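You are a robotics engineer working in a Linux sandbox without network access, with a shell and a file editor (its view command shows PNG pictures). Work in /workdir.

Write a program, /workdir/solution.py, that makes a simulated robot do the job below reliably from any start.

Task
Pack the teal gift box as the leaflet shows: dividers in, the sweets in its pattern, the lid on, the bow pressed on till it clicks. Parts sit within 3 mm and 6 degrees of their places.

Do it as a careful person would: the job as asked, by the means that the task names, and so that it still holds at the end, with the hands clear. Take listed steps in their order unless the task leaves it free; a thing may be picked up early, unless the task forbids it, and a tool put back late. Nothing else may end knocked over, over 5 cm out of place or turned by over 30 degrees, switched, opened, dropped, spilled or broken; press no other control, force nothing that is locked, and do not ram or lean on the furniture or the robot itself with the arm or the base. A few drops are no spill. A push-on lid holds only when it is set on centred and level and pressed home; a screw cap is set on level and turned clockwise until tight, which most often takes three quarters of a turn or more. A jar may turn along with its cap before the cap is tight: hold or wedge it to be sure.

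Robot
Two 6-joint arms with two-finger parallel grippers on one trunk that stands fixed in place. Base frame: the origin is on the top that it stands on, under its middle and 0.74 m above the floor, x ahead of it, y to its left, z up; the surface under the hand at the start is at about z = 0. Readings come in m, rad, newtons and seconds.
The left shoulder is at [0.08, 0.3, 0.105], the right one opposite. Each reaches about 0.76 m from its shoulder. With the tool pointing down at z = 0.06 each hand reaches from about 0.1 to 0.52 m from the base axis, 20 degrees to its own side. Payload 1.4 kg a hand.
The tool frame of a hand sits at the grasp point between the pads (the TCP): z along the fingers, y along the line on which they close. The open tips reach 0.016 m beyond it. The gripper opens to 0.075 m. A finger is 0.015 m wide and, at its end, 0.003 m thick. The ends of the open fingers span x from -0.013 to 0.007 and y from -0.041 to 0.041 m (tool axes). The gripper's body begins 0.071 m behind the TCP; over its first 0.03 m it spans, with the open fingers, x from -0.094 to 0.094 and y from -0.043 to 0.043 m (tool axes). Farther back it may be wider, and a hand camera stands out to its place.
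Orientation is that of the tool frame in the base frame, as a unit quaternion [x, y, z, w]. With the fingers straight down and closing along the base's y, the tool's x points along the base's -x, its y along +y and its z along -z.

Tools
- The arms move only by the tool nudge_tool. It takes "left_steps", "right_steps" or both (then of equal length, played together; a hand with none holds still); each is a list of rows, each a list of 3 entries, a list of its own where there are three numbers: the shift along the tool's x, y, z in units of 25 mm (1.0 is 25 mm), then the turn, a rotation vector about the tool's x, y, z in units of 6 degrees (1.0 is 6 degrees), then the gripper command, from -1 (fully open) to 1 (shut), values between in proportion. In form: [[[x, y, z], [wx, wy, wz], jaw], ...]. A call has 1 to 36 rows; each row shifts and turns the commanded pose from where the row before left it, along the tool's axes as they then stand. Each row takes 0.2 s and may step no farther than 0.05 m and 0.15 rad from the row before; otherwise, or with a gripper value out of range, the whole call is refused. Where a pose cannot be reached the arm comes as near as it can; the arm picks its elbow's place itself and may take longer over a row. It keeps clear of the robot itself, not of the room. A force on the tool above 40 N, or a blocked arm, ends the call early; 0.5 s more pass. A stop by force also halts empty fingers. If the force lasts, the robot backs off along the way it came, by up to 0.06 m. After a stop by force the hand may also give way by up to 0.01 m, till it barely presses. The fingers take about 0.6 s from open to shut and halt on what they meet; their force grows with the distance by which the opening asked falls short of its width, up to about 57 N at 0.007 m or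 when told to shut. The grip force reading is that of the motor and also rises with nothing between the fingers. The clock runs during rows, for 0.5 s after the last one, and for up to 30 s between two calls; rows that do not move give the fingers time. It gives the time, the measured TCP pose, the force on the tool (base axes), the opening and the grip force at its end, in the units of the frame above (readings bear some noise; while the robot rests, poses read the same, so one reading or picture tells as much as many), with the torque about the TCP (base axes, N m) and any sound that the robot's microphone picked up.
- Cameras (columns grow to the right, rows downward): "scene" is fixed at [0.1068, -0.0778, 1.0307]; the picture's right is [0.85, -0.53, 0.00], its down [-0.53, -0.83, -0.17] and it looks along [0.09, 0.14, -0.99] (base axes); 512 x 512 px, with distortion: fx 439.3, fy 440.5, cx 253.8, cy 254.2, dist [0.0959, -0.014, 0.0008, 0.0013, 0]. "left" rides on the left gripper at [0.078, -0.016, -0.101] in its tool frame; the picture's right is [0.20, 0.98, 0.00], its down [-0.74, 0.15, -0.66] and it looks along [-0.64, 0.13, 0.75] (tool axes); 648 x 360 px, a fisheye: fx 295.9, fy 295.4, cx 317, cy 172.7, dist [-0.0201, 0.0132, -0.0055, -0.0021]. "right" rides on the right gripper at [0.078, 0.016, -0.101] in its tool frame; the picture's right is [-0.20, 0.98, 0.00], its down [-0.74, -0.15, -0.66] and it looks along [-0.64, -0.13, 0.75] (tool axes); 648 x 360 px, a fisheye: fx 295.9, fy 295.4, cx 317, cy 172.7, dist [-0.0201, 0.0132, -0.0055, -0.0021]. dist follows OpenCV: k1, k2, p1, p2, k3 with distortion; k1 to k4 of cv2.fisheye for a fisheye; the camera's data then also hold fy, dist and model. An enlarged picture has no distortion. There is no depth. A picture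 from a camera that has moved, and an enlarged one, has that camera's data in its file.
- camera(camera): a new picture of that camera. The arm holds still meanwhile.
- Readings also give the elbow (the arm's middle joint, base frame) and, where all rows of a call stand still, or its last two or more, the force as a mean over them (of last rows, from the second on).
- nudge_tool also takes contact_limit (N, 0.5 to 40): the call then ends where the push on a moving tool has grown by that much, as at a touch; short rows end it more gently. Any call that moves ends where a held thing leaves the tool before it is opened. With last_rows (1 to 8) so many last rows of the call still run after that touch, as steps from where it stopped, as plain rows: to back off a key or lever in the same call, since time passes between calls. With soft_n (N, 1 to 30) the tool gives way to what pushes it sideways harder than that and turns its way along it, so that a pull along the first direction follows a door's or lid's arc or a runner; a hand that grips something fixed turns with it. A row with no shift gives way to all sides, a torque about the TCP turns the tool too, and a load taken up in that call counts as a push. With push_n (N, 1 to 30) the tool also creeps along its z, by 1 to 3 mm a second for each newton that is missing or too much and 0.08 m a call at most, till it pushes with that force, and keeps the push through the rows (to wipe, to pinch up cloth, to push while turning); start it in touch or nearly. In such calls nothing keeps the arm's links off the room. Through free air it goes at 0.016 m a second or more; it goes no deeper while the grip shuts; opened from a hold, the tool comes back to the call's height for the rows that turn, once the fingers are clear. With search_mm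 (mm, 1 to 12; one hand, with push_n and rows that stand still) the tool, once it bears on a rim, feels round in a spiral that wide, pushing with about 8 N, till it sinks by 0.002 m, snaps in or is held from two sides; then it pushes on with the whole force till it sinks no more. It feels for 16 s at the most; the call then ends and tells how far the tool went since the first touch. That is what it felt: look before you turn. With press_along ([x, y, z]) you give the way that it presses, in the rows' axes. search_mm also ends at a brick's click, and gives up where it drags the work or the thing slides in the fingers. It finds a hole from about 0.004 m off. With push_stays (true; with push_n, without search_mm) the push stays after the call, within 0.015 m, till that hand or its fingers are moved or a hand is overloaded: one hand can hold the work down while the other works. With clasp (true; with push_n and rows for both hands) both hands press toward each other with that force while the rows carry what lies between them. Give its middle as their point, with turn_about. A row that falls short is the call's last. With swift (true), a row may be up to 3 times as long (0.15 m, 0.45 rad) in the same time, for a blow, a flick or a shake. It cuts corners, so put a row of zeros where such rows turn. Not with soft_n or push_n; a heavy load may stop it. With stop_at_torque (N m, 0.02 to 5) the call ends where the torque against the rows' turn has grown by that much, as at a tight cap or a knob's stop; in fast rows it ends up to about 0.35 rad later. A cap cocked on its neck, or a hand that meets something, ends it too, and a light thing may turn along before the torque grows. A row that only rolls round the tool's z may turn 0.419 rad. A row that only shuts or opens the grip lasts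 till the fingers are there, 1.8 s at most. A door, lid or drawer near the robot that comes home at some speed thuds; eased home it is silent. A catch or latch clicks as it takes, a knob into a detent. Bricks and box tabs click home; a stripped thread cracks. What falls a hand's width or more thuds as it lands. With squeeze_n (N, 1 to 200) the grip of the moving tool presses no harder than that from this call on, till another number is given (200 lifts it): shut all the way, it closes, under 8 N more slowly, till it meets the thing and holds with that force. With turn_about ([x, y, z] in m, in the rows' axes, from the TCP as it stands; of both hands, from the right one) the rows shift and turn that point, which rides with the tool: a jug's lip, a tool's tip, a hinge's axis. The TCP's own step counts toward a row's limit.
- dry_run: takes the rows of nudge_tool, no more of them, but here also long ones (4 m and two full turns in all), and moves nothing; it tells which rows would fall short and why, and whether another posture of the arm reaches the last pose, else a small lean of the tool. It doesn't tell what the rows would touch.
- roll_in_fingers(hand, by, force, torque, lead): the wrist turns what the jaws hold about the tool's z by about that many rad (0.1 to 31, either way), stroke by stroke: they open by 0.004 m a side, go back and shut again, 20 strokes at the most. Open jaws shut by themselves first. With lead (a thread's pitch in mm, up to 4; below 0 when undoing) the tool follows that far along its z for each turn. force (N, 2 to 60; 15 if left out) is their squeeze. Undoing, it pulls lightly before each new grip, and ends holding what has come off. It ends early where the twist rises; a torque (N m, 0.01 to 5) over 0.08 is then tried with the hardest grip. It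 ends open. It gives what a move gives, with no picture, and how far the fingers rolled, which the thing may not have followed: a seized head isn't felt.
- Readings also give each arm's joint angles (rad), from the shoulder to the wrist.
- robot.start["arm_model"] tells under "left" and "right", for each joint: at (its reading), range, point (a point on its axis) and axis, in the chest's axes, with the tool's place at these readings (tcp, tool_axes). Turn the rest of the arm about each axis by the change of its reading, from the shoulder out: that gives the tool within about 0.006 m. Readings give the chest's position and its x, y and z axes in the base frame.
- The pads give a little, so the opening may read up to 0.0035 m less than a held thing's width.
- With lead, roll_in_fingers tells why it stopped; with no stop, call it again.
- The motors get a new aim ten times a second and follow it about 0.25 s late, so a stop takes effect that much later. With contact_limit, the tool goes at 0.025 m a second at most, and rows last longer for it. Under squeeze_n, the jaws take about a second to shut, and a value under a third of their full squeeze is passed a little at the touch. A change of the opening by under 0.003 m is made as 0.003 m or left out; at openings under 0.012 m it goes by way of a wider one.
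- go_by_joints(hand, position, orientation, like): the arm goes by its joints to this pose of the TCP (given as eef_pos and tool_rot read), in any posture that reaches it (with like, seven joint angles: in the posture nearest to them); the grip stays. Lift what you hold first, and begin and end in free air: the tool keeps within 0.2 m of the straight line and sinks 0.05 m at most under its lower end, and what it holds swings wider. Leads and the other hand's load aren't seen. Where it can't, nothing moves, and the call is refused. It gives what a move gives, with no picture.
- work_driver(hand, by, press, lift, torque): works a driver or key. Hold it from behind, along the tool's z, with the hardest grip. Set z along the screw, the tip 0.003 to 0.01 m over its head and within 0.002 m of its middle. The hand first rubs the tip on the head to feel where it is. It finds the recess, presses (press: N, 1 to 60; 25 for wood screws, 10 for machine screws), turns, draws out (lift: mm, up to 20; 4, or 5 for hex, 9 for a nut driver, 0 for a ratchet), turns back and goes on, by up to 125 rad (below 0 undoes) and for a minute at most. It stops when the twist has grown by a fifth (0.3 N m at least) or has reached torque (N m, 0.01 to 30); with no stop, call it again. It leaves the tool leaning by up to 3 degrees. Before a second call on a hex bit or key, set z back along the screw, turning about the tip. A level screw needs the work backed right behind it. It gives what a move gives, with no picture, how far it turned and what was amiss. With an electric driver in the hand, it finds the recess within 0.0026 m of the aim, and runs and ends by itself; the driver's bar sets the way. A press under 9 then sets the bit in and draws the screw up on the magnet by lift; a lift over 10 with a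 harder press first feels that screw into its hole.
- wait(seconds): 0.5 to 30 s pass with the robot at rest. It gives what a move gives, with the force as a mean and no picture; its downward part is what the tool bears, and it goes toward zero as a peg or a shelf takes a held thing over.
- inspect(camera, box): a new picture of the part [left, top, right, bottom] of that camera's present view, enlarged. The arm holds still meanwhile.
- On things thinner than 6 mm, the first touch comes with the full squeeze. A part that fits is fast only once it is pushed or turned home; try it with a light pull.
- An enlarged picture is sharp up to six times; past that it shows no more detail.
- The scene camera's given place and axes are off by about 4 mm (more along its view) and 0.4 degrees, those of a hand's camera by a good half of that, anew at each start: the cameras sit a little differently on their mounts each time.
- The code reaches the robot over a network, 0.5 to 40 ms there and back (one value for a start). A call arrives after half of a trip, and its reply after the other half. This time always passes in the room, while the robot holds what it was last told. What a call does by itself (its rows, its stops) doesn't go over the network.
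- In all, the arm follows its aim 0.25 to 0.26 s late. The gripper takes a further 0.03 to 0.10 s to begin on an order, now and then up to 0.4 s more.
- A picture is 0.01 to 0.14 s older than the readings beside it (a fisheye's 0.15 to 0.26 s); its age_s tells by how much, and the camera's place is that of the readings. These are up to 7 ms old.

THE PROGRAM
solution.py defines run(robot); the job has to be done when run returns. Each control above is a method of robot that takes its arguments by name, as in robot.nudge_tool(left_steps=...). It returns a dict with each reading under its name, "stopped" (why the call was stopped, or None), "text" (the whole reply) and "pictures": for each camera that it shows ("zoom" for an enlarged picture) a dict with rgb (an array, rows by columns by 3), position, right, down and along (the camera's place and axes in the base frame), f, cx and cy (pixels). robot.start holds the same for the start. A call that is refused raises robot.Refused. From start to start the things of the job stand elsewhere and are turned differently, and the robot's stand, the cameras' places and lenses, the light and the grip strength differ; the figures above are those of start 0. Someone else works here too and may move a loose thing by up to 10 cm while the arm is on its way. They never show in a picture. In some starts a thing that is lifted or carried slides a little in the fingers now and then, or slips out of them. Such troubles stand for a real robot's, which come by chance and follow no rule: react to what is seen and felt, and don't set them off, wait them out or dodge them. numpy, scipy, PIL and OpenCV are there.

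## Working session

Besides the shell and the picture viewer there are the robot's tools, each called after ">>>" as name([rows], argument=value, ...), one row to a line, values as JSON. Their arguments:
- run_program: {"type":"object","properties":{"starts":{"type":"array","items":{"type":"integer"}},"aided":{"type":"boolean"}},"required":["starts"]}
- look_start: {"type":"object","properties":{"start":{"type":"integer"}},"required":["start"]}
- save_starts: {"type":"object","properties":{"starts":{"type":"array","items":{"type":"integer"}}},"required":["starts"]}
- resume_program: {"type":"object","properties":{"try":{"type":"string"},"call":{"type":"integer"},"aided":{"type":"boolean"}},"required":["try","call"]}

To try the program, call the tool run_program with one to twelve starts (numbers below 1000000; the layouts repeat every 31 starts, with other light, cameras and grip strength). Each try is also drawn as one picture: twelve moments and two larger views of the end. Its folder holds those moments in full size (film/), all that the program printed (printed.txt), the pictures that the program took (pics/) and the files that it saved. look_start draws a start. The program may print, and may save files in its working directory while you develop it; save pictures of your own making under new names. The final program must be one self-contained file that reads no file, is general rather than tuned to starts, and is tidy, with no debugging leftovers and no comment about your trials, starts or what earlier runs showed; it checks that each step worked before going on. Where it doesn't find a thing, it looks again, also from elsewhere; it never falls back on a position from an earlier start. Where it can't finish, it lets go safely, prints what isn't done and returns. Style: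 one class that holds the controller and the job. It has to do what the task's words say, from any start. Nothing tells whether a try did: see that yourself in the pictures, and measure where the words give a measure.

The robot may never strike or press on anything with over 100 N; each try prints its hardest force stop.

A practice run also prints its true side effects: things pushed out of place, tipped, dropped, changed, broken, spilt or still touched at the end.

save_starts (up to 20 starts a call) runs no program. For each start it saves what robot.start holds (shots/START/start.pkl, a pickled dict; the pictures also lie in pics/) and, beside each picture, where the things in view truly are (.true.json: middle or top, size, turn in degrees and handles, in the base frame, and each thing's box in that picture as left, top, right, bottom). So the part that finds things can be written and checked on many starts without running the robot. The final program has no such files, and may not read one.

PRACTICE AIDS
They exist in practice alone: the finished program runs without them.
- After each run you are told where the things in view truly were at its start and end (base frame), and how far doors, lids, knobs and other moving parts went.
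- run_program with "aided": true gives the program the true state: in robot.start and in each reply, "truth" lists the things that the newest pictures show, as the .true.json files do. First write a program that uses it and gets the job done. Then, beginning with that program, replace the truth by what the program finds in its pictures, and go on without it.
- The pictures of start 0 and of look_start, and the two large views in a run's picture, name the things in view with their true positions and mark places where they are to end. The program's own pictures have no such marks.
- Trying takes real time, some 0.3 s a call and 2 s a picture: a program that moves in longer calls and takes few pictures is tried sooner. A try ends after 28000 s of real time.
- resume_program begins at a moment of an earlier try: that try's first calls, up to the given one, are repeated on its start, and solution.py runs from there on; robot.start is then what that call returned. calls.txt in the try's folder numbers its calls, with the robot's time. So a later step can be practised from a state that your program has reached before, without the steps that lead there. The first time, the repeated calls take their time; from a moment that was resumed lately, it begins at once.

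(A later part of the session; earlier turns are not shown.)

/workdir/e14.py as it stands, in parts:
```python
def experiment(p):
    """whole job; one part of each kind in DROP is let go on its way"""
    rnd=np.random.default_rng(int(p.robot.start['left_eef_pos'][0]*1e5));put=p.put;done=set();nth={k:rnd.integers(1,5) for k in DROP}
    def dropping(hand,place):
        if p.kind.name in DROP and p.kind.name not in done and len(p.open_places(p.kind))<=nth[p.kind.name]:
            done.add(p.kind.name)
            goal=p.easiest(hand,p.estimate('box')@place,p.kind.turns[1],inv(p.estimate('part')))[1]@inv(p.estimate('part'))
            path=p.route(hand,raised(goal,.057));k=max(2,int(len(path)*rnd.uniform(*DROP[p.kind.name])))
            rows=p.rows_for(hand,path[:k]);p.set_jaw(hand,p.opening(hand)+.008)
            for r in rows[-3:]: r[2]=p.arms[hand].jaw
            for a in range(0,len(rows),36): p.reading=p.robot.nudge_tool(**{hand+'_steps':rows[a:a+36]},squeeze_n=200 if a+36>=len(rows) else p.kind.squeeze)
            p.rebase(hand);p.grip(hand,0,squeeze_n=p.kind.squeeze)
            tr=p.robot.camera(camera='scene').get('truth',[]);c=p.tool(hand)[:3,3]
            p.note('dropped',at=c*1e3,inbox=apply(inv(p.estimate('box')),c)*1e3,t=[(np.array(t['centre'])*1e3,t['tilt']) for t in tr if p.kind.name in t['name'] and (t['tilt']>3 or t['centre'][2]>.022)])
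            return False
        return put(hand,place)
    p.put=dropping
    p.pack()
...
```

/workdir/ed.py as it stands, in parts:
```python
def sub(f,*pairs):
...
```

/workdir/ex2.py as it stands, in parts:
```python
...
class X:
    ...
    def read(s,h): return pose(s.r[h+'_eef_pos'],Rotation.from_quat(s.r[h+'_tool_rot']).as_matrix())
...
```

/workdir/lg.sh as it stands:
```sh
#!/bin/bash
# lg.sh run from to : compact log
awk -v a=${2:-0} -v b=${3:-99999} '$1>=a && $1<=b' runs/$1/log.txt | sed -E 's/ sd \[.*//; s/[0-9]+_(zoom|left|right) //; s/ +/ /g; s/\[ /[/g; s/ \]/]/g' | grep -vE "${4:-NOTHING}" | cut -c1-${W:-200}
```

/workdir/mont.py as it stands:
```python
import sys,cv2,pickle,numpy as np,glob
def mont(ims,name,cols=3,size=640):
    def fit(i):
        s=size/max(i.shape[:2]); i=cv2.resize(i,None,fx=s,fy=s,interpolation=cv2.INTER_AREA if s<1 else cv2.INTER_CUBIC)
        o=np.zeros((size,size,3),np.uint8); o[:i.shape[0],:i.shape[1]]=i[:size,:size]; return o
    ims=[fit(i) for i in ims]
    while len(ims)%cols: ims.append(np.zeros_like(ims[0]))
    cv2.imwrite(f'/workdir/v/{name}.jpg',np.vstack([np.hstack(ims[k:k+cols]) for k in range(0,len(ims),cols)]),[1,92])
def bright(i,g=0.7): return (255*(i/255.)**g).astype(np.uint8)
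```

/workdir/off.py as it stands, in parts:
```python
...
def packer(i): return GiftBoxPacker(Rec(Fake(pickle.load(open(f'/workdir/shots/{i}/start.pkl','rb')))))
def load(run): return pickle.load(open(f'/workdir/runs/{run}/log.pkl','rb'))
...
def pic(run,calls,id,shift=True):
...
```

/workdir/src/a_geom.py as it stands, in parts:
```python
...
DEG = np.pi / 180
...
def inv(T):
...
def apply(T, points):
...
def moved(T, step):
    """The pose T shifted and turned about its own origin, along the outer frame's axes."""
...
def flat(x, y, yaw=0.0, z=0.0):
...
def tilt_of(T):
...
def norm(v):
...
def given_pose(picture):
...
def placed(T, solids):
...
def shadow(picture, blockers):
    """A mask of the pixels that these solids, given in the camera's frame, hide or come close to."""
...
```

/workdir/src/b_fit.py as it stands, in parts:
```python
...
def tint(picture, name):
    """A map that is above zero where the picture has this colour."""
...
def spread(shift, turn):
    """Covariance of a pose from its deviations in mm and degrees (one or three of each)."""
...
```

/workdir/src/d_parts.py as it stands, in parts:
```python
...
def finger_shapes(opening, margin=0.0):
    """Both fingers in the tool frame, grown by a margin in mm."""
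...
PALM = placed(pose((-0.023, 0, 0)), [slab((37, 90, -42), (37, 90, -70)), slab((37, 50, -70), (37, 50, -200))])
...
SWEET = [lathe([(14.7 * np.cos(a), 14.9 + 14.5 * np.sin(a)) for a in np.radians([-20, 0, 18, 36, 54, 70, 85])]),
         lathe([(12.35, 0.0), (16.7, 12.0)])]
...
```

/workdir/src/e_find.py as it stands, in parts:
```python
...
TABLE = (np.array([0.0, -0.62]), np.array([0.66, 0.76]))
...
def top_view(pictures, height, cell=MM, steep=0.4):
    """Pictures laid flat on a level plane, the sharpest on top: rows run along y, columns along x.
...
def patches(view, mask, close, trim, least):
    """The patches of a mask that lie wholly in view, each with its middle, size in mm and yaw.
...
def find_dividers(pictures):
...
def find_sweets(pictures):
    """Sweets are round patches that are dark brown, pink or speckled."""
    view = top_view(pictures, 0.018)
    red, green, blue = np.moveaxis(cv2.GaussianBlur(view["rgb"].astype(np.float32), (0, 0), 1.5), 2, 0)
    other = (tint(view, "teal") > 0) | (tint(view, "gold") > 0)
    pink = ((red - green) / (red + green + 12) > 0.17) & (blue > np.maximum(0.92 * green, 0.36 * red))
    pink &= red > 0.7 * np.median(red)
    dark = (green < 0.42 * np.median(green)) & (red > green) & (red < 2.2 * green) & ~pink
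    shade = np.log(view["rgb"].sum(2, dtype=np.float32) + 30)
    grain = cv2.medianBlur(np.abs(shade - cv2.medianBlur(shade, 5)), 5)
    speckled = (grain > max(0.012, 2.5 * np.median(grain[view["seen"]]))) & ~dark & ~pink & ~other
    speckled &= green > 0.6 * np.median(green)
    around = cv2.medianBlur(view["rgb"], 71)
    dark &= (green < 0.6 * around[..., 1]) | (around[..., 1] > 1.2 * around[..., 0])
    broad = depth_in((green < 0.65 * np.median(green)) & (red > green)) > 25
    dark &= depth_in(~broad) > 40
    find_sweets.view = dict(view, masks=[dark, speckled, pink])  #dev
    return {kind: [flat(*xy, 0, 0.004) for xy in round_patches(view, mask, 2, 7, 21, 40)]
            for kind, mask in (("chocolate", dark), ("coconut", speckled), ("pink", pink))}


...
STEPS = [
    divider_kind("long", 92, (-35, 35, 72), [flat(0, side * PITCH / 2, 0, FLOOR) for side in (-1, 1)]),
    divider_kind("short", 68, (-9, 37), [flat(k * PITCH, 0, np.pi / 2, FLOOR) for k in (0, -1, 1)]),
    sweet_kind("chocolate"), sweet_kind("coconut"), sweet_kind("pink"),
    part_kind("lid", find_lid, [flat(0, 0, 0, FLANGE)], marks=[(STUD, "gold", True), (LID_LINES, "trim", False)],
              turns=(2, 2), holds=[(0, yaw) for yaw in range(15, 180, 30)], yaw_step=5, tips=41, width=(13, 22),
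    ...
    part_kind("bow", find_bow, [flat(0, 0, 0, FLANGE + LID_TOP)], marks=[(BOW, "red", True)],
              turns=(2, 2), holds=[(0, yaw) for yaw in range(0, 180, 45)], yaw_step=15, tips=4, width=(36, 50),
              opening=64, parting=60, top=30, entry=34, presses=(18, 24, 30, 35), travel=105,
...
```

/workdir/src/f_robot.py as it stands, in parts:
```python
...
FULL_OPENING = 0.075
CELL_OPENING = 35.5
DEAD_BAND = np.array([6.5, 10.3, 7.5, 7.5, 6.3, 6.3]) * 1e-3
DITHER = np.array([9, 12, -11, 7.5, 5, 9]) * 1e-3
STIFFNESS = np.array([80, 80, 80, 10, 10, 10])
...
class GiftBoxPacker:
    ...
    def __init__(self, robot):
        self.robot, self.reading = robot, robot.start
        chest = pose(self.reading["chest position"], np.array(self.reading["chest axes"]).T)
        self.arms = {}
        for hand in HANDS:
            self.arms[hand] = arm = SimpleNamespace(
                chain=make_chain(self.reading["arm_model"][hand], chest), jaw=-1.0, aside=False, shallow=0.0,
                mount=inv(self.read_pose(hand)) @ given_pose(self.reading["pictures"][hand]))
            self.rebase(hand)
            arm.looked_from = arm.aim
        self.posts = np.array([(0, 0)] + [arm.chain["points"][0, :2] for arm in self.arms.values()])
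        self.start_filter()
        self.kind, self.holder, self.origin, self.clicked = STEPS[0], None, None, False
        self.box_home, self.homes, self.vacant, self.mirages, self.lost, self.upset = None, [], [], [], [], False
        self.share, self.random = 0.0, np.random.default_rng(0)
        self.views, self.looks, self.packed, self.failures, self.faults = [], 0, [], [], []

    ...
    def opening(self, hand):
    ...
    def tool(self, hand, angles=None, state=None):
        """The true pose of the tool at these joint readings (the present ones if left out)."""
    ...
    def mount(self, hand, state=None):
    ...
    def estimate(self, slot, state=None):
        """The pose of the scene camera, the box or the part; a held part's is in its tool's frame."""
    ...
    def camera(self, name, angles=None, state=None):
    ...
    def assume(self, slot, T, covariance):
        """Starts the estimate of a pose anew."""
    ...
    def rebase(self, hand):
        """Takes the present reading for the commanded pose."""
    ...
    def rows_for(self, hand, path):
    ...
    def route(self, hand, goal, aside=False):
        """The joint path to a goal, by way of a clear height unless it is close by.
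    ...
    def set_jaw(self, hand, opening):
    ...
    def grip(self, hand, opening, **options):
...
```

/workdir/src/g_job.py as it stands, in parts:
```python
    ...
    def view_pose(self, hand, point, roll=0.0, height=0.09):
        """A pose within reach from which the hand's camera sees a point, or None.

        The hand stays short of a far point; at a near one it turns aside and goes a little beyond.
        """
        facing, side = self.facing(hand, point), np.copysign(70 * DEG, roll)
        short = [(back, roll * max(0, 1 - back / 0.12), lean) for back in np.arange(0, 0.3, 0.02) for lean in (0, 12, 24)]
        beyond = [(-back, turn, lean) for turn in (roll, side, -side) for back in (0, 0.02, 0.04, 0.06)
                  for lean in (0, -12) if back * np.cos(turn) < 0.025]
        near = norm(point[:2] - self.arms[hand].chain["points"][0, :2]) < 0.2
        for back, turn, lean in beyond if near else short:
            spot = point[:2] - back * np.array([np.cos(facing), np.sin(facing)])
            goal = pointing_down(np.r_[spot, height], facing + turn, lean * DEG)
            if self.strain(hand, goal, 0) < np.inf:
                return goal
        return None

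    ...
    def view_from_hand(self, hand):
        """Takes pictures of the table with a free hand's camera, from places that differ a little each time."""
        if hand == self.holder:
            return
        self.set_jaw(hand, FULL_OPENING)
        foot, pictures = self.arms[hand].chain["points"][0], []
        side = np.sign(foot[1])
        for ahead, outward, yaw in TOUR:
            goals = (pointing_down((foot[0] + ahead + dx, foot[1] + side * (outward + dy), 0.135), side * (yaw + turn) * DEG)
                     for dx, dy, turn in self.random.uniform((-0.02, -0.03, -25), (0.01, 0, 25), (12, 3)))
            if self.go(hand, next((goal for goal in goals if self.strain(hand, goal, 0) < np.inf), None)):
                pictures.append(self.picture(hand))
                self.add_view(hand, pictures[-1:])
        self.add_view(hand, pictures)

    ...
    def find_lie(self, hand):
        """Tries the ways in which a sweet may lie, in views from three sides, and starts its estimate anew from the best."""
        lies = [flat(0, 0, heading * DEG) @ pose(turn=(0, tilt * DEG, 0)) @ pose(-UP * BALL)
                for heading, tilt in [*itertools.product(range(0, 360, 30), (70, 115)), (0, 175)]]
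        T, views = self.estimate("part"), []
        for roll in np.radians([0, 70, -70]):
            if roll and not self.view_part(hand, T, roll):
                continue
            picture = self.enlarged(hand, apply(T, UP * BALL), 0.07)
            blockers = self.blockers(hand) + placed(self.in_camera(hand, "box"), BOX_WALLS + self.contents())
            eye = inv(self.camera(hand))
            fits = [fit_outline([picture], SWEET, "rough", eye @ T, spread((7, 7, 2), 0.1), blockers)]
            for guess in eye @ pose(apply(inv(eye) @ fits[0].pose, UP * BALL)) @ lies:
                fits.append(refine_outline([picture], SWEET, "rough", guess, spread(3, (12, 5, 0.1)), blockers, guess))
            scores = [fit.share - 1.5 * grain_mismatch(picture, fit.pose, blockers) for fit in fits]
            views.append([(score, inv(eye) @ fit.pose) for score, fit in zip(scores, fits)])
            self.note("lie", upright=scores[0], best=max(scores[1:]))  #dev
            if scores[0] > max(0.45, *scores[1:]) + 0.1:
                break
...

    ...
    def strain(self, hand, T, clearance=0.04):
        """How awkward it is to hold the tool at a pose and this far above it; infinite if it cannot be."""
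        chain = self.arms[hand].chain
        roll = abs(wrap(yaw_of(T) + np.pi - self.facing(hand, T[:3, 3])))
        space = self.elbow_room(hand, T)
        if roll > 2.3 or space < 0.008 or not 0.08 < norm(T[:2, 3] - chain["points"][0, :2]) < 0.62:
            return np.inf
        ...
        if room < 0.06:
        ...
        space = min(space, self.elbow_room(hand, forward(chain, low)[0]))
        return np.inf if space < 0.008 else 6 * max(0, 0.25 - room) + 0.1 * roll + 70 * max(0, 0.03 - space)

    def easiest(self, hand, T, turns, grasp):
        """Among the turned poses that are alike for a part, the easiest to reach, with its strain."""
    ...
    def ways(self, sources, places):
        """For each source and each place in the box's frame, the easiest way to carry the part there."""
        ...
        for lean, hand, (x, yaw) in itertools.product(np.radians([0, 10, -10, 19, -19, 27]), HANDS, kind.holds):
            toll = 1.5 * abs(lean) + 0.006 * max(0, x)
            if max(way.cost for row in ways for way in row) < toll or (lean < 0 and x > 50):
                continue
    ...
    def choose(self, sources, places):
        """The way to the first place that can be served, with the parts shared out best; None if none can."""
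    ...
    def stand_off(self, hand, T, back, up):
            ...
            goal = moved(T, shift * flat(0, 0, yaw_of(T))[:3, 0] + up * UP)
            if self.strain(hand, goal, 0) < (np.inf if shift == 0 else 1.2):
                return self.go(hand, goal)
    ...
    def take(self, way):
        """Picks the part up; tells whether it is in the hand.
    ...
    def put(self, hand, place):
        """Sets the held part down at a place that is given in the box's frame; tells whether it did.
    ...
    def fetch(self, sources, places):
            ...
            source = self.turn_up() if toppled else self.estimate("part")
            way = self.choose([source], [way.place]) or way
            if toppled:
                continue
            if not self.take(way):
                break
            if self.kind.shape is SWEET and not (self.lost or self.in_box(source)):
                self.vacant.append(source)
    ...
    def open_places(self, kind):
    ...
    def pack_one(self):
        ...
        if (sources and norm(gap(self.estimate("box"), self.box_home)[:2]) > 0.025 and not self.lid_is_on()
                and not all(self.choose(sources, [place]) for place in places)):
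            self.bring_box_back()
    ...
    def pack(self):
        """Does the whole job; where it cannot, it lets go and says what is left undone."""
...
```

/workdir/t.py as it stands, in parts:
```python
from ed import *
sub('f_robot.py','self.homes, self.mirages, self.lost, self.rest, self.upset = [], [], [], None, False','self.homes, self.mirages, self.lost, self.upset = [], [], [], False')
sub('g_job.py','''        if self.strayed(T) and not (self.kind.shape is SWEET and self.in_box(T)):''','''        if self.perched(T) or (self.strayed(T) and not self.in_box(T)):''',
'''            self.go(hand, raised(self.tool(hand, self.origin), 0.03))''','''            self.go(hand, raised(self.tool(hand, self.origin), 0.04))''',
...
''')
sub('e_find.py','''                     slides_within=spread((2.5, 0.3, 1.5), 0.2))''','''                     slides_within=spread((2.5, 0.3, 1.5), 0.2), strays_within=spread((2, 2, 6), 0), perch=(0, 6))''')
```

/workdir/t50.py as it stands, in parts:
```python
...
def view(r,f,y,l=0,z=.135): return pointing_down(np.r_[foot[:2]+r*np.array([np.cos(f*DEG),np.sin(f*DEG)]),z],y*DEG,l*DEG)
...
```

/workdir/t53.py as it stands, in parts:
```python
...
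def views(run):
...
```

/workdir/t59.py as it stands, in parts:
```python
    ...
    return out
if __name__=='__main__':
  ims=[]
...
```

View /workdir/v/a.jpg

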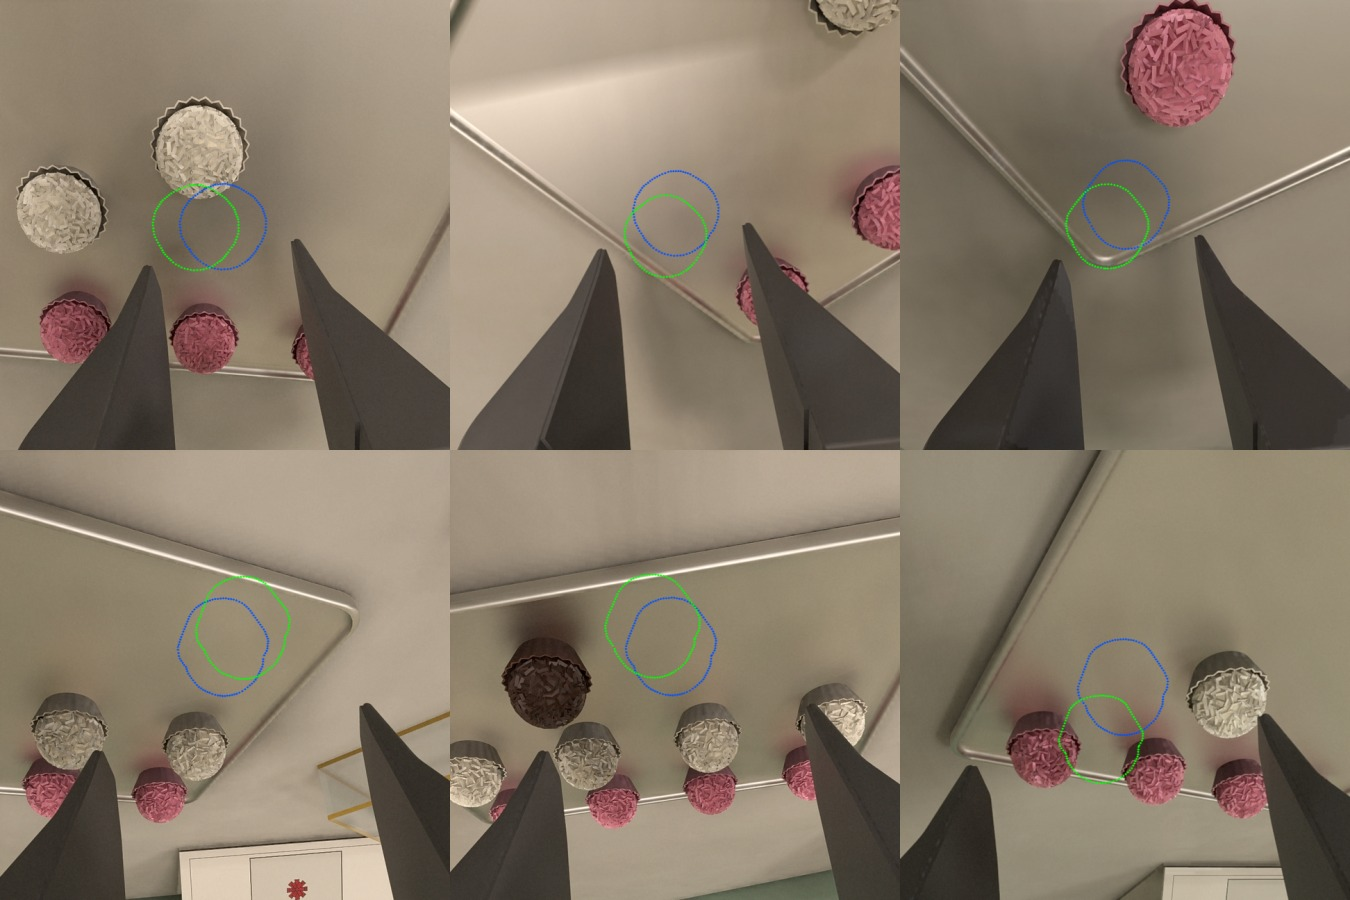

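```bash
cd /workdir && cat > p2.py <<'E'
from ed import *
sub('e_find.py','holds=[(0, yaw) for yaw in range(0, 180, 45)]','holds=[(0, yaw) for yaw in range(0, 180, 15)]',
'np.median(grain[view["seen"]])','np.median(np.r_[0, grain[view["seen"]]])')
sub('f_robot.py','CELL_OPENING = 35.5\n','CELL_OPENING = 35.5\nCRAMPED = 8\n')
sub('g_job.py','''            way = self.choose([source], [way.place]) or way
            if toppled:
                continue
            if not self.take(way):
                break
''','''            tried, way = way, self.choose([source], [way.place])
            if way and toppled:
                continue
            if not (way and self.take(way)):
                way = way or tried
                break
''',
'''            if self.strain(hand, goal, 0) < np.inf:
                return goal''','''            if self.strain(hand, goal, 0) < CRAMPED:
                return goal''',
'if self.strain(hand, goal, 0) < np.inf), None)):','if self.strain(hand, goal, 0) < CRAMPED), None)):',
'(np.inf if shift == 0 else 1.2)','(CRAMPED if shift == 0 else 1.2)',
'''if roll > 2.3 or space < 0.008 or''','''if roll > 2.3 or space < -0.012 or''',
'''        return np.inf if space < 0.008 else 6 * max(0, 0.25 - room) + 0.1 * roll + 70 * max(0, 0.03 - space)
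''','''        return 6 * max(0, 0.25 - room) + 0.1 * roll + 70 * max(0, 0.03 - space) + CRAMPED * (space < 0.008)
''',
'''        """How awkward it is to hold the tool at a pose and this far above it; infinite if it cannot be."""''',
'''        """How awkward it is to hold the tool at a pose and this far above it; infinite if it cannot be.

        A pose so near to the robot itself that the arm may decline it costs CRAMPED or more.
        """''',
'''                and not all(self.choose(sources, [place]) for place in places)):''',
'''                and max(min(way.cost for way in ways) for ways in zip(*self.ways(sources, places))) > CRAMPED):''',
'''            views.append([(score''','''            scores[0] += 0.1
            views.append([(score''',
'if scores[0] > max(0.45, *scores[1:]) + 0.1:','if scores[0] > max(0.55, *scores[1:]) + 0.1:',
'''            toll = 1.5 * abs(lean) + 0.006 * max(0, x)
''','''            toll = 1.5 * abs(lean) + 0.006 * max(0, x) + 0.3 * (kind.name == "bow" and yaw % 45 > 0)
''',
'''            if max(way.cost for row in ways for way in row) < toll or''','''            if max(way.cost for row in ways for way in row) <= toll or''')
E
python p2.py; python build.py; cat > t66.py <<'E'
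exec(open('off.py').read())
import time
p=packer(27);p.kind=STEPS[-1];p.assume('box',flat(.187,.095,2*DEG),spread(1,1))
for xy in((.152,.239),(.15,.27),(.14,.3),(.3,.3)):
  for y in(0,8,22,33):
    t=time.time();w=p.choose([flat(*xy,y*DEG)],p.kind.places);print(xy,y,w and '%.1f lean %.0f'%(w.cost,180-tilt_of(w.grasp)/DEG),'%.1fs'%(time.time()-t),end=' | ')
  print()
E
python t66.py; cat > e16.py <<'E'


def experiment(p):
    """dividers and the first sweets; each sweet is let go once over the box"""
    rnd=np.random.default_rng(int(p.robot.start['left_eef_pos'][0]*1e5));put=p.put;done=set();del STEPS[LAST:]
    def dropping(hand,place):
        key=(p.kind.name,len(p.open_places(p.kind)))
        if p.kind.shape is SWEET and key not in done and key[1] in WHICH:
            done.add(key)
            goal=p.easiest(hand,p.estimate('box')@place,p.kind.turns[1],inv(p.estimate('part')))[1]@inv(p.estimate('part'))
            path=p.route(hand,moved(goal,(*rnd.uniform(-.02,.02,2),rnd.uniform(.03,.05))))
            rows=p.rows_for(hand,path);p.set_jaw(hand,p.opening(hand)+.008)
            for r in rows[-4:]: r[2]=p.arms[hand].jaw
            for a in range(0,len(rows),36): p.reading=p.robot.nudge_tool(**{hand+'_steps':rows[a:a+36]},squeeze_n=200 if a+36>=len(rows) else p.kind.squeeze)
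            p.rebase(hand);p.grip(hand,0,squeeze_n=p.kind.squeeze)
            tr=p.robot.camera(camera='scene').get('truth',[]);c=p.tool(hand)[:3,3]
            p.note('dropped',inbox=apply(inv(p.estimate('box')),c)[:2]*1e3,t=[(apply(inv(p.estimate('box')),t['centre'])*1e3,t['tilt']) for t in tr if p.kind.name in t['name'] and (t['tilt']>3 or t['centre'][2]>.022)])
            return False
        return put(hand,place)
    p.put=dropping
    p.pack()
LAST=5;WHICH=(4,3)
E
python build.py e16.py
```

```text
1979 lines
(0.152, 0.239) 0 0.9 lean 19 1.5s | (0.152, 0.239) 8 1.4 lean 19 1.7s | (0.152, 0.239) 22 2.2 lean 10 1.9s | (0.152, 0.239) 33 1.8 lean 0 1.7s | 
(0.15, 0.27) 0 2.0 lean 19 1.4s | (0.15, 0.27) 8 2.2 lean 19 1.6s | (0.15, 0.27) 22 2.1 lean 19 1.6s | (0.15, 0.27) 33 2.9 lean 19 1.6s | 
(0.14, 0.3) 0 11.0 lean 19 1.5s | (0.14, 0.3) 8 10.9 lean 19 1.6s | (0.14, 0.3) 22 10.9 lean 19 1.6s | (0.14, 0.3) 33 10.5 lean 19 1.5s | 
(0.3, 0.3) 0 0.1 lean 0 0.1s | (0.3, 0.3) 8 0.1 lean 0 0.1s | (0.3, 0.3) 22 0.1 lean 0 0.1s | (0.3, 0.3) 33 0.0 lean 0 0.1s | 
2001 lines
```

>>> run_program(starts=[151,156,158,160], aided=true)

```text
start 151: the program ran to its end; ended at 2230 s after 1078 calls; force stops 0; side effects: none; picture: runs/034_start151/film.png
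truly, at the start (base frame, m): teal gift box middle [0.186, 0.097, 0.013], turned -178.0 degrees; long divider middle [0.256, 0.293, 0.017], turned -51.0 degrees; long divider middle [0.283, 0.315, 0.017], turned -51.0 degrees; short divider middle [0.31, 0.337, 0.017], turned -51.0 degrees; short divider middle [0.338, 0.359, 0.017], turned -51.0 degrees; short divider middle [0.365, 0.381, 0.017], turned -51.0 degrees; chocolate sweet middle [0.324, -0.102, 0.019], turned -110.0 degrees; chocolate sweet middle [0.303, -0.159, 0.019], turned -73.0 degrees; chocolate sweet middle [0.282, -0.215, 0.019], turned -36.0 degrees; chocolate sweet middle [0.261, -0.271, 0.019], turned 1.0 degrees; coconut sweet middle [0.38, -0.123, 0.019], turned -73.0 degrees; coconut sweet middle [0.359, -0.179, 0.019], turned -36.0 degrees; coconut sweet middle [0.338, -0.236, 0.019], turned 1.0 degrees; coconut sweet middle [0.317, -0.292, 0.019], turned 38.0 degrees; pink sweet middle [0.436, -0.144, 0.019], turned -36.0 degrees; pink sweet middle [0.415, -0.2, 0.019], turned 1.0 degrees
truly, at the end (base frame, m): teal gift box middle [0.177, 0.093, 0.013], turned -177.0 degrees; long divider middle [0.176, 0.116, 0.014], turned 3.0 degrees; long divider middle [0.178, 0.069, 0.014], turned 3.0 degrees; short divider middle [0.177, 0.093, 0.014], turned -87.0 degrees; short divider middle [0.224, 0.095, 0.014], turned -87.0 degrees; short divider middle [0.13, 0.09, 0.014], turned -87.0 degrees; chocolate sweet middle [0.109, 0.043, 0.02], turned 165.0 degrees; chocolate sweet middle [0.246, 0.143, 0.02], turned -25.0 degrees; chocolate sweet middle [0.249, 0.05, 0.02], turned 43.0 degrees; chocolate sweet middle [0.104, 0.136, 0.02], turned -177.0 degrees; coconut sweet middle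 [0.248, 0.097, 0.02], turned -72.0 degrees; coconut sweet middle [0.151, 0.138, 0.02], turned 136.0 degrees; coconut sweet middle [0.203, 0.049, 0.02], turned 124.0 degrees; coconut sweet middle [0.108, 0.089, 0.02], turned 42.0 degrees; pink sweet middle [0.202, 0.093, 0.02], turned 103.0 degrees; pink sweet middle [0.154, 0.09, 0.02], turned 110.0 degrees
The gift box is packed.
real 2982 s cpu 263

start 156: the program ran to its end; ended at 3823 s after 1602 calls; force stops 0; side effects: none; picture: runs/034_start156/film.png
truly, at the start (base frame, m): teal gift box middle [0.172, 0.081, 0.013], turned -95.0 degrees; long divider middle [0.325, 0.253, 0.017], turned -78.0 degrees; long divider middle [0.36, 0.26, 0.017], turned -78.0 degrees; short divider middle [0.394, 0.267, 0.017], turned -78.0 degrees; short divider middle [0.428, 0.275, 0.017], turned -78.0 degrees; short divider middle [0.462, 0.282, 0.017], turned -78.0 degrees; chocolate sweet middle [0.188, -0.205, 0.019], turned -82.0 degrees; chocolate sweet middle [0.197, -0.265, 0.019], turned -45.0 degrees; chocolate sweet middle [0.205, -0.324, 0.019], turned -8.0 degrees; chocolate sweet middle [0.214, -0.384, 0.019], turned 29.0 degrees; coconut sweet middle [0.248, -0.197, 0.019], turned -45.0 degrees; coconut sweet middle [0.256, -0.256, 0.019], turned -8.0 degrees; coconut sweet middle [0.265, -0.316, 0.019], turned 29.0 degrees; coconut sweet middle [0.273, -0.375, 0.019], turned 66.0 degrees; pink sweet middle [0.307, -0.188, 0.019], turned -8.0 degrees; pink sweet middle [0.315, -0.248, 0.019], turned 29.0 degrees
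truly, at the end (base frame, m): teal gift box middle [0.157, 0.071, 0.013], turned -99.0 degrees; long divider middle [0.133, 0.075, 0.014], turned -99.0 degrees; long divider middle [0.18, 0.067, 0.014], turned -99.0 degrees; short divider middle [0.15, 0.024, 0.014], turned -9.0 degrees; short divider middle [0.156, 0.071, 0.014], turned -9.0 degrees; short divider middle [0.164, 0.117, 0.014], turned 171.0 degrees; chocolate sweet middle [0.101, 0.009, 0.02], turned 176.0 degrees; chocolate sweet middle [0.187, -0.204, 0.02], turned -118.0 degrees; chocolate sweet middle [0.121, 0.145, 0.02], turned 114.0 degrees; chocolate sweet middle [0.192, -0.005, 0.02], turned 158.0 degrees; coconut sweet middle [0.248, -0.198, 0.019], turned -45.0 degrees; coconut sweet middle [0.256, -0.256, 0.019], turned -8.0 degrees; coconut sweet middle [0.265, -0.316, 0.019], turned 29.0 degrees; coconut sweet middle [0.273, -0.375, 0.019], turned 66.0 degrees; pink sweet middle [0.307, -0.189, 0.019], turned -8.0 degrees; pink sweet middle [0.315, -0.248, 0.019], turned 29.0 degrees
Not done: 1 of the chocolate parts could not be placed; chocolate not packed; coconut not packed; pink not packed
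real 4557 s cpu 470

start 158: the program ran to its end; ended at 2883 s after 1219 calls; force stops 0; side effects: none; picture: runs/034_start158/film.png
truly, at the start (base frame, m): teal gift box middle [0.18, -0.086, 0.013], turned 17.0 degrees; long divider middle [0.23, 0.205, 0.017], turned -53.0 degrees; long divider middle [0.258, 0.226, 0.017], turned -53.0 degrees; short divider middle [0.286, 0.247, 0.017], turned -53.0 degrees; short divider middle [0.314, 0.268, 0.017], turned -53.0 degrees; short divider middle [0.342, 0.289, 0.017], turned -53.0 degrees; chocolate sweet middle [0.354, -0.25, 0.019], turned -88.0 degrees; chocolate sweet middle [0.356, -0.31, 0.019], turned -51.0 degrees; chocolate sweet middle [0.359, -0.37, 0.019], turned -14.0 degrees; chocolate sweet middle [0.361, -0.429, 0.019], turned 23.0 degrees; coconut sweet middle [0.414, -0.247, 0.019], turned -51.0 degrees; coconut sweet middle [0.416, -0.307, 0.019], turned -14.0 degrees; coconut sweet middle [0.419, -0.367, 0.019], turned 23.0 degrees; coconut sweet middle [0.421, -0.427, 0.019], turned 60.0 degrees; pink sweet middle [0.474, -0.245, 0.019], turned -14.0 degrees; pink sweet middle [0.476, -0.305, 0.019], turned 23.0 degrees
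truly, at the end (base frame, m): teal gift box middle [0.178, -0.089, 0.013], turned 17.0 degrees; long divider middle [0.171, -0.067, 0.014], turned 17.0 degrees; long divider middle [0.185, -0.112, 0.014], turned 17.0 degrees; short divider middle [0.178, -0.09, 0.014], turned -73.0 degrees; short divider middle [0.133, -0.103, 0.014], turned -73.0 degrees; short divider middle [0.223, -0.076, 0.014], turned -73.0 degrees; chocolate sweet middle [0.233, -0.022, 0.02], turned -41.0 degrees; chocolate sweet middle [0.124, -0.154, 0.02], turned -32.0 degrees; chocolate sweet middle [0.094, -0.063, 0.02], turned 63.0 degrees; chocolate sweet middle [0.259, -0.114, 0.02], turned 17.0 degrees; coconut sweet middle [0.414, -0.247, 0.019], turned -51.0 degrees; coconut sweet middle [0.416, -0.307, 0.019], turned -14.0 degrees; coconut sweet middle [0.419, -0.367, 0.019], turned 23.0 degrees; coconut sweet middle [0.421, -0.427, 0.019], turned 60.0 degrees; pink sweet middle [0.474, -0.245, 0.019], turned -14.0 degrees; pink sweet middle [0.476, -0.305, 0.019], turned 23.0 degrees
Not done: 1 of the chocolate parts could not be placed; chocolate not packed; coconut not packed; pink not packed
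real 3522 s cpu 292

start 160: the program ran to its end; ended at 2672 s after 1331 calls; force stops 0; side effects: none; picture: runs/034_start160/film.png
truly, at the start (base frame, m): teal gift box middle [0.237, -0.017, 0.013], turned -142.0 degrees; long divider middle [0.209, 0.226, 0.017], turned -74.0 degrees; long divider middle [0.242, 0.236, 0.017], turned -74.0 degrees; short divider middle [0.276, 0.246, 0.017], turned -74.0 degrees; short divider middle [0.31, 0.255, 0.017], turned -74.0 degrees; short divider middle [0.343, 0.265, 0.017], turned -74.0 degrees; chocolate sweet middle [0.318, -0.268, 0.019], turned -74.0 degrees; chocolate sweet middle [0.335, -0.325, 0.019], turned -37.0 degrees; chocolate sweet middle [0.352, -0.383, 0.019], turned 0.0 degrees; chocolate sweet middle [0.369, -0.44, 0.019], turned 37.0 degrees; coconut sweet middle [0.376, -0.251, 0.019], turned -37.0 degrees; coconut sweet middle [0.392, -0.308, 0.019], turned 0.0 degrees; coconut sweet middle [0.409, -0.366, 0.019], turned 37.0 degrees; coconut sweet middle [0.426, -0.423, 0.019], turned 74.0 degrees; pink sweet middle [0.433, -0.234, 0.019], turned 0.0 degrees; pink sweet middle [0.45, -0.291, 0.019], turned 37.0 degrees
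truly, at the end (base frame, m): teal gift box middle [0.237, -0.015, 0.013], turned -142.0 degrees; long divider middle [0.223, 0.003, 0.014], turned -142.0 degrees; long divider middle [0.252, -0.034, 0.014], turned 38.0 degrees; short divider middle [0.274, 0.014, 0.014], turned -52.0 degrees; short divider middle [0.237, -0.015, 0.014], turned -52.0 degrees; short divider middle [0.2, -0.044, 0.014], turned -52.0 degrees; chocolate sweet middle [0.265, 0.065, 0.02], turned -30.0 degrees; chocolate sweet middle [0.321, -0.01, 0.02], turned 91.0 degrees; chocolate sweet middle [0.21, -0.096, 0.02], turned 52.0 degrees; chocolate sweet middle [0.153, -0.02, 0.02], turned 105.0 degrees; coconut sweet middle [0.189, 0.009, 0.02], turned 137.0 degrees; coconut sweet middle [0.294, 0.028, 0.02], turned 30.0 degrees; coconut sweet middle [0.284, -0.039, 0.02], turned 90.0 degrees; coconut sweet middle [0.182, -0.059, 0.02], turned 158.0 degrees; pink sweet middle [0.254, -0.001, 0.02], turned -98.0 degrees; pink sweet middle [0.227, 0.039, 0.02], turned -30.0 degrees
The gift box is packed.
real 3458 s cpu 297
```

```bash
cd /workdir; cat > odd2.sh <<'E'
#!/bin/bash
WW=6000 ./odd.sh "$@" | sed -E 's/\|lie upright=[^|]*//g; s/ heading=([-0-9]+)[^|]*/ h\1/g; s/ held=[^|]*//g; s/([0-9])\.[0-9]+/\1/g; s/\. / /g; s/\.\]/]/g; s/t=\[\(array\(//; s/dropped inbox=/DROP/; s/ over=/ o/g; s/blocked miss=/BLK/g; s/\|H[^|]*//g; s/\|D-?[0-9.]*\|/|/g; s/ (left|right)/\U\1/g; s/LEFT/ L/g; s/RIGHT/ R/g; s/chocolate/ch/; s/turn=//g' | cut -c1-${WW:-300}
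E
chmod +x odd2.sh; WW=330 ./odd2.sh 034 156 158
```

```text
== 156
208 ch L 1 [194 -203 4]|G26|DROP[-56 27] [-76, 56, 20]), 109)]|failed
242 ch R 2 [122 9 10]|G29|G29|failed
300 ch L 3 [123 10 10]|G24|G15|G15|failed
380 ch L 6 [121 7 10]
411 ch R 7 [122 18 10]
420 ch R 8 [208 -327 4]|G26|~part 0|~part 0|D-26|failed
544 ch L 14 [306 314 4]
594 ch R 0 [202 -263 4]|G26|DROP[-67 -30] [-77 , 56, 19]), 114), (array([-72, -47, 19]), 170)]|failed
667 ch R 4 [230 -13 10]|G23|G24|failed
744 ch L 1 [213 10 10]|G29|G29|G23|failed
846 ch L 3 [216 10 10]|G29|failed
893 ch R 5 [216 13 10]|turn R 6 47 122 h-58|BLK[-1 -3 -8]
970 ch R 20 [219 -381 4]|G26|~part 0|failed
1085 ch L 7 [95 7 10]
1116 ch L 9 [100 17 10]|turn R 21 0 110 h108|surprise value=173|surprise value=237|stopped why=None|stopped why=None|stopped why=None|G29|stopped why=None
1152 ch L 19 [332 181 4]
1156 ch L 21 [306 314 4]
1165 ch R 7 [208 -384 4]|G26|surprise value=189|C[0 0 -0] 0
1241 ch L 30 [189 -210 4]|turn L 2 48 62 h128|G32|turned 17|set 13 o2|turn R 2 32 107 h114|G31|turned 72|set 75 o-1|turn L 1 54 68 h80|G31|turned 14|set 13 o4|G26|C[-0 -1 0] 0
1367 ch L 2 [143 279 4]
1392 ch R 0 [66 -519 4]|turn R 0 33 108 h29|G31|turned 73|set 74 o0|turn R 3 0 69 h172|G32|turned 70|set 69 o-0|turn R 3 0 69 h170|G32|turned 68|set 69 o-0|turn R 3 0 69 h171|G32|turned 68|set 69 o-1|turn R 3 0 69 h171|G31|turned 70|set 69 o-1|turn R 3 0 69 h170|G32|turned 67|set 69 o-0|turn R 3 0 69 h171|G31|turned 67|set 69 o-
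== 158
92 long L 0 [255 225 8]|G1|C[0 -0 1] 0|failed
168 long L 0 [225 204 8]|G2|D-1|C[0 0 1] 0
284 short L 0 [269 260 8]
287 short L 0 [310 265 8]|G1|D-1|C[-0 -0 2] 0
414 ch R 1 [350 -371 4]|G26|DROP[-52 40] [-67, 51, 20]), 109)]|failed
487 ch R 0 [346 -251 4]|G26|C[1 1 0] 0|C[1 1 0] 0
517 ch R 0 [353 -432 4]|G26|DROP[-70 -59] [-67, 51, 20]), 109), (array([-60 , -37, 21]), 102)]|failed
591 ch R 1 [125 -161 10]|turn R 1 29 104 h103|G30|turned 80|set 75 o-1|turn R 1 56 70 h-20|G31|turned 15|set 13 o-1|G26|C[0 0 0] 0
679 ch R 0 [348 -311 4]|G26|C[0 0 -0] 0|failed|failed
774 ch L 2 [298 625 4]|failed
843 ch L 2 [295 684 4]|flavour ok=False rgb=[65 54 32 97]|failed|failed|failed
1028 ch L 5 [297 686 4]|failed
1089 ch L 7 [295 685 4]
1120 ch R 1 [258 147 4]|failed
1160 ch L 4 [298 624 4]
1191 ch L 1 [361 249 4]
1216 ch R 2 [132 -230 4]|failed
```

```bash
cd /workdir && W=190 ./lg.sh 034_start156 425 500 ' creep| fit teal| search| flavour ok=True| settle' | head -24; echo; W=190 ./lg.sh 034_start156 975 1040 ' creep| fit teal| search| flavour ok=True| settle' | head -14; echo;  W=190 ./lg.sh 034_start156 1392 1480 ' creep| fit | search| flavour ok=True| settle| lie' | head -12; echo; W=190 ./lg.sh 034_start158 92 170 ' creep| fit teal| flavour ok=True| settle' | head -30
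```

```text
425 t919 fit rough share 0.84 n 86 d [1.3 -1.3 -1.7] [-0. 0. 0.]
427 t922 fit rough share 0.86 n 87 d [-0.1 0.2 -0.2] [-0.1 0.1 -0.]
429 t925 down miss=[0.3 -0.2 -0.2] part=[206.8 -327.1 4.] [-0. 0. -30.] F=[-2.7, -0.1, -1.3]
430 t928 grip opening=26.4 F=6.4 held=[-0.8 0. 3.1] [0. 0. 0.]
436 t940 fit rough share 0.96 n 52 d [-0. -0.4 0.9] [0. -0. 0.]
440 t943 fit rough share 0.79 n 41 d [-0.1 0.1 0.3] [0. -0. -0.]
444 t947 fit rough share 0.79 n 41 d [-0.2 0.1 0.3] [0. -0. -0.]
448 t950 fit rough share 0.80 n 40 d [0.3 -0. 0.9] [0. -0. -0.]
452 t954 displaced slot=part share=0.562
452 t954 fit rough share 0.79 n 38 d [0.6 -0.1 3.7] [0. -0.1 -0.]
456 t957 fit rough share 0.67 n 30 d [-0.2 0.2 0.9] [-0. -0.1 -0.]
456 t957 held held=[-6.1 -0.2 28.6] [-0. 169.9 -0.1] opening=26.7
458 t961 down miss=[1. 0.2 -30.7] F=[1.9, -1.6, 11.4]
464 t973 displaced slot=part share=0.533
464 t973 fit rough share 0.69 n 31 d [2.2 -0.3 -3.1] [0. -0. 0.]
468 t976 fit rough share 0.67 n 31 d [0.3 -0.1 -0.5] [0. 0.1 0.]
472 t980 fit rough share 0.73 n 33 d [0.2 -0. -0.3] [-0. 0. -0.]
476 t983 fit rough share 0.72 n 33 d [0.1 -0.1 -0.2] [-0. -0. 0.]
476 t983 held held=[-9.2 -0.6 31.7] [0.1 169.9 -0.1] opening=26.6
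478 t987 down miss=[-1.4 0.8 -26.6] F=[-0.9, -3.5, 3.5]
483 t992 fit rough share 0.73 n 35 d [-0.1 -0. -0.2] [-0. -0. 0.]
487 t995 fit rough share 0.87 n 40 d [0.1 -0. -0.2] [0. -0.1 0.]
487 t995 held held=[-9.3 -0.6 32.] [0.1 169.9 -0.1] opening=26.6
489 t998 down miss=[-1.2 0.4 -26.4] F=[0.9, 3.4, 2.3]

976 t2150 down miss=[0.6 0.4 -0.3] part=[216.4 -384.3 3.9] [0. 0. 30.] F=[-2.0, -0.2, -0.8]
977 t2152 grip opening=26.9 F=6.6 held=[-0.6 0. 0.1] [0. -0.2 0.]
983 t2164 fit rough share 0.73 n 37 d [0.5 -0.2 -0.8] [0. 0. 0.]
987 t2168 fit rough share 0.73 n 38 d [-0.1 -0. 0.1] [-0. 0. -0.]
991 t2171 fit rough share 0.79 n 41 d [-0. 0. 0.3] [-0. 0. -0.]
995 t2175 fit rough share 0.82 n 41 d [0.2 -0. 0.] [-0. 0. 0.]
999 t2178 fit rough share 0.62 n 31 d [0.2 0. 0.4] [0. -0. 0.]
1003 t2182 displaced slot=part share=0.571
1003 t2182 fit rough share 0.67 n 35 d [-0.3 -0.2 2.9] [-0. 0. -0.]
1007 t2185 fit rough share 0.71 n 35 d [0.1 0.1 0.6] [-0. 0. 0.]
1011 t2190 fit rough share 0.49 n 24 d [0.2 0. -0.3] [0. -0. 0.]
1015 t2193 fit rough share 0.55 n 27 d [-0.1 0. -0.8] [-0. -0. 0.]
1019 t2197 fit rough share 0.61 n 30 d [0.3 0. -0.7] [0. -0. 0.]
1023 t2200 fit rough share 0.67 n 33 d [0.3 -0. -0.9] [0. -0. 0.1]

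1392 t3148 plan kind=chocolate hand=right cost=0.637 grasp=[0.2 0. 32.1] [0. 170. 0.] source=[66.3 -519.3 4.] [-0. -0. -90.] index=[70.5 -47.]
1402 t3184 turn hand=right cost=0.184 turn=33.641 tilt=108.641 heading=29.492 ground=0.342 put=[194.6 -204. 30.4]
1407 t3198 grip opening=31.0 F=6.6 held=[0.8 -0. 0.5] [0. -0.1 -0.]
1411 t3211 turned tilt=73.99 held=[0.1 -0. 1.1] [-0. 1. 0.4]
1417 t3220 set tilt=74.759 over=0.262
1431 t3268 turn hand=right cost=3.959 turn=0.0 tilt=69.273 heading=172.049 ground=3.451 put=[191.5 -203.5 30.9]
1439 t3301 grip opening=32.2 F=5.2 held=[-0.4 -2.8 -0.2] [0. -0.2 0.]
1442 t3306 turned tilt=70.033 held=[-0.5 -0.1 0.] [0.8 -0.6 -1.1]
1448 t3315 set tilt=69.101 over=-0.798
1462 t3366 turn hand=right cost=3.955 turn=0.0 tilt=69.689 heading=170.596 ground=3.085 put=[191.5 -203.5 30.9]
1472 t3403 grip opening=32.0 F=6.0 held=[-1.5 -2.8 -0.2] [-0. -0.4 -0.]
1475 t3408 turned tilt=68.352 held=[-1.5 -0.5 -0.5] [-1.1 -1. -1.6]

92 t238 search name=long looks=4 found=[[256.0, 225.0]]
92 t238 search name=long looks=4 found=[[256.0, 225.0]]
92 t238 plan kind=long hand=left cost=0.232 grasp=[-35. 0. 22.8] [0. 180. 0.] source=[255.6 225. 8.] [0. 0. -53.3] index=[0. -23.5]
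96 t257 fit gold share 0.90 n 189 d [-6.1 -1.6 -3.9] [-0.5 0.7 0.2]
98 t264 fit gold share 0.94 n 133 d [0. -0.4 0.2] [0.1 0.1 -0.]
100 t268 fit gold share 0.95 n 133 d [-0.2 0.5 -0.2] [-0.1 0.1 0.1]
102 t270 down miss=[1. 0.4 0.3] part=[253.6 227.2 7.9] [0. 0.1 -53.1] F=[-0.6, 1.0, -0.8]
103 t271 grip opening=1.9 F=57.2 held=[-0.1 0. -0.3] [0. -0.3 0.]
108 t283 fit gold share 0.99 n 76 d [0.2 -0. 0.4] [-0.3 0.4 -0.2]
111 t287 fit gold share 0.97 n 76 d [-0.1 0.1 -0.] [0.1 0. -0.]
114 t291 fit gold share 0.96 n 75 d [0. 0. -0.1] [0.1 0.1 -0.]
117 t294 fit gold share 0.92 n 72 d [-0. 0. -0.1] [0. 0.1 -0.]
120 t297 fit gold share 0.97 n 75 d [-0. 0. -0.] [0. 0.1 -0.]
123 t301 fit gold share 0.96 n 74 d [-0. 0. -0.] [0. 0.1 0.]
123 t301 held held=[-35.4 0.1 22.1] [0.2 -179.9 -0.2] opening=1.9
127 t306 down miss=[0. 0.7 -0.] F=[0.7, -3.7, 0.6]
132 t317 fit gold share 0.96 n 228 d [0.8 0.5 1.2] [0.6 -0.7 0.1]
132 t317 check miss=[0.6 -0.2 1.1] tilt=0.578 est [0.6 -23.7 6.1] true [-0. -24. 14.]
132 t317 search name=long looks=4 found=[]
132 t317 failed 
132 t317 search name=long looks=0 found=[]
140 t330 search name=long looks=1 found=[]
147 t339 search name=long looks=2 found=[]
168 t400 search name=long looks=3 found=[[225.0, 204.0]]
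168 t400 plan kind=long hand=left cost=0.393 grasp=[35. 0. 22.8] [0. 180. 0.] source=[225.4 204.1 8.] [0. 0. -53.7] index=[0. 23.5]
170 t408 fit gold share 0.93 n 197 d [-2.3 0.4 -0.3] [-0.2 0.3 0.2]
```

```bash
cd /workdir && cat > t67.py <<'E'
exec(open('off.py').read())
def view(run,a,b):
    calls=load(run)[0];ps=[];P=packer(0)
    for i in range(a,b+1):
        if calls[i][0] in('inspect','camera'):
            c=list(calls[i][2]['pictures'])[0];p=pic(run,calls,'%03d_%s'%(i,c));p['camera']=given_pose(p)
            p['hidden']=shadow(p,placed(inv(P.mount(c)),finger_shapes(.075,1.5)+PALM)) if c!='zoom' else np.zeros(p['rgb'].shape[:2],np.uint8);ps.append(p)
    return ps
def show(ps,c,h=170):
    v=top_view(ps,.019);m=tint(v,'gold')>0;im=v['rgb'][...,::-1].copy();i2=im.copy();i2[m]=(0,255,0)
    S=[(int(p.length),int(p.width),int(p.area)) for p in patches(v,m,3,0,300) if norm(p.middle-c)<.15]
    u=((np.array(c)-TABLE[0])*1e3).tolist();print(S,{k:len(x) for k,x in find_dividers(ps).items()})
    return [cv2.getRectSubPix(x,(2*h,2*h),tuple(u)) for x in(bright(im),i2)]
if __name__=='__main__':
    ims=[]
    for a,b in((133,140),(141,147),(148,168)): ims+=show(view('034_start158',a,b),(.28,.24))
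    print(np.round(load('034_start158')[0][0][2]['pictures']['scene']['position'],2))
    mont(ims[::2]+ims[1::2],'a',3,450)
E
python t67.py; for f in runs/03[234]_*/log.txt; do echo -n "$(echo $f | cut -c6-17 | sed 's/_start/:/;s/\///') "; for k in long short chocolate coconut pink lid bow; do grep "search name=$k" $f | awk '{sub("looks=","",$5); if($5>m)m=$5} END{printf "%d",m}'; done; echo -n "  "; done
```

```text
[(195, 7, 1267), (150, 8, 1139), (151, 9, 1209), (153, 9, 1265)] {'long': 2, 'short': 3}
[(188, 7, 1275), (110, 9, 848), (77, 8, 556)] {'long': 1, 'short': 1}
[(190, 22, 1918), (138, 12, 1267), (147, 14, 1698), (148, 13, 1260)] {'long': 1, 'short': 3}
[-0.6  1.   1.2]
032:112 1100000  032:114 3340000  032:116 3334111  032:118 1140000  033:105 1114411  033:112 1111111  033:114 3344444  033:119 1122222  033:120 1111111  033:122 1111111  033:149 3333333  033:152 1124444  034:151 1143100  034:156 1140000  034:158 4340000  034:160 1114100  
```

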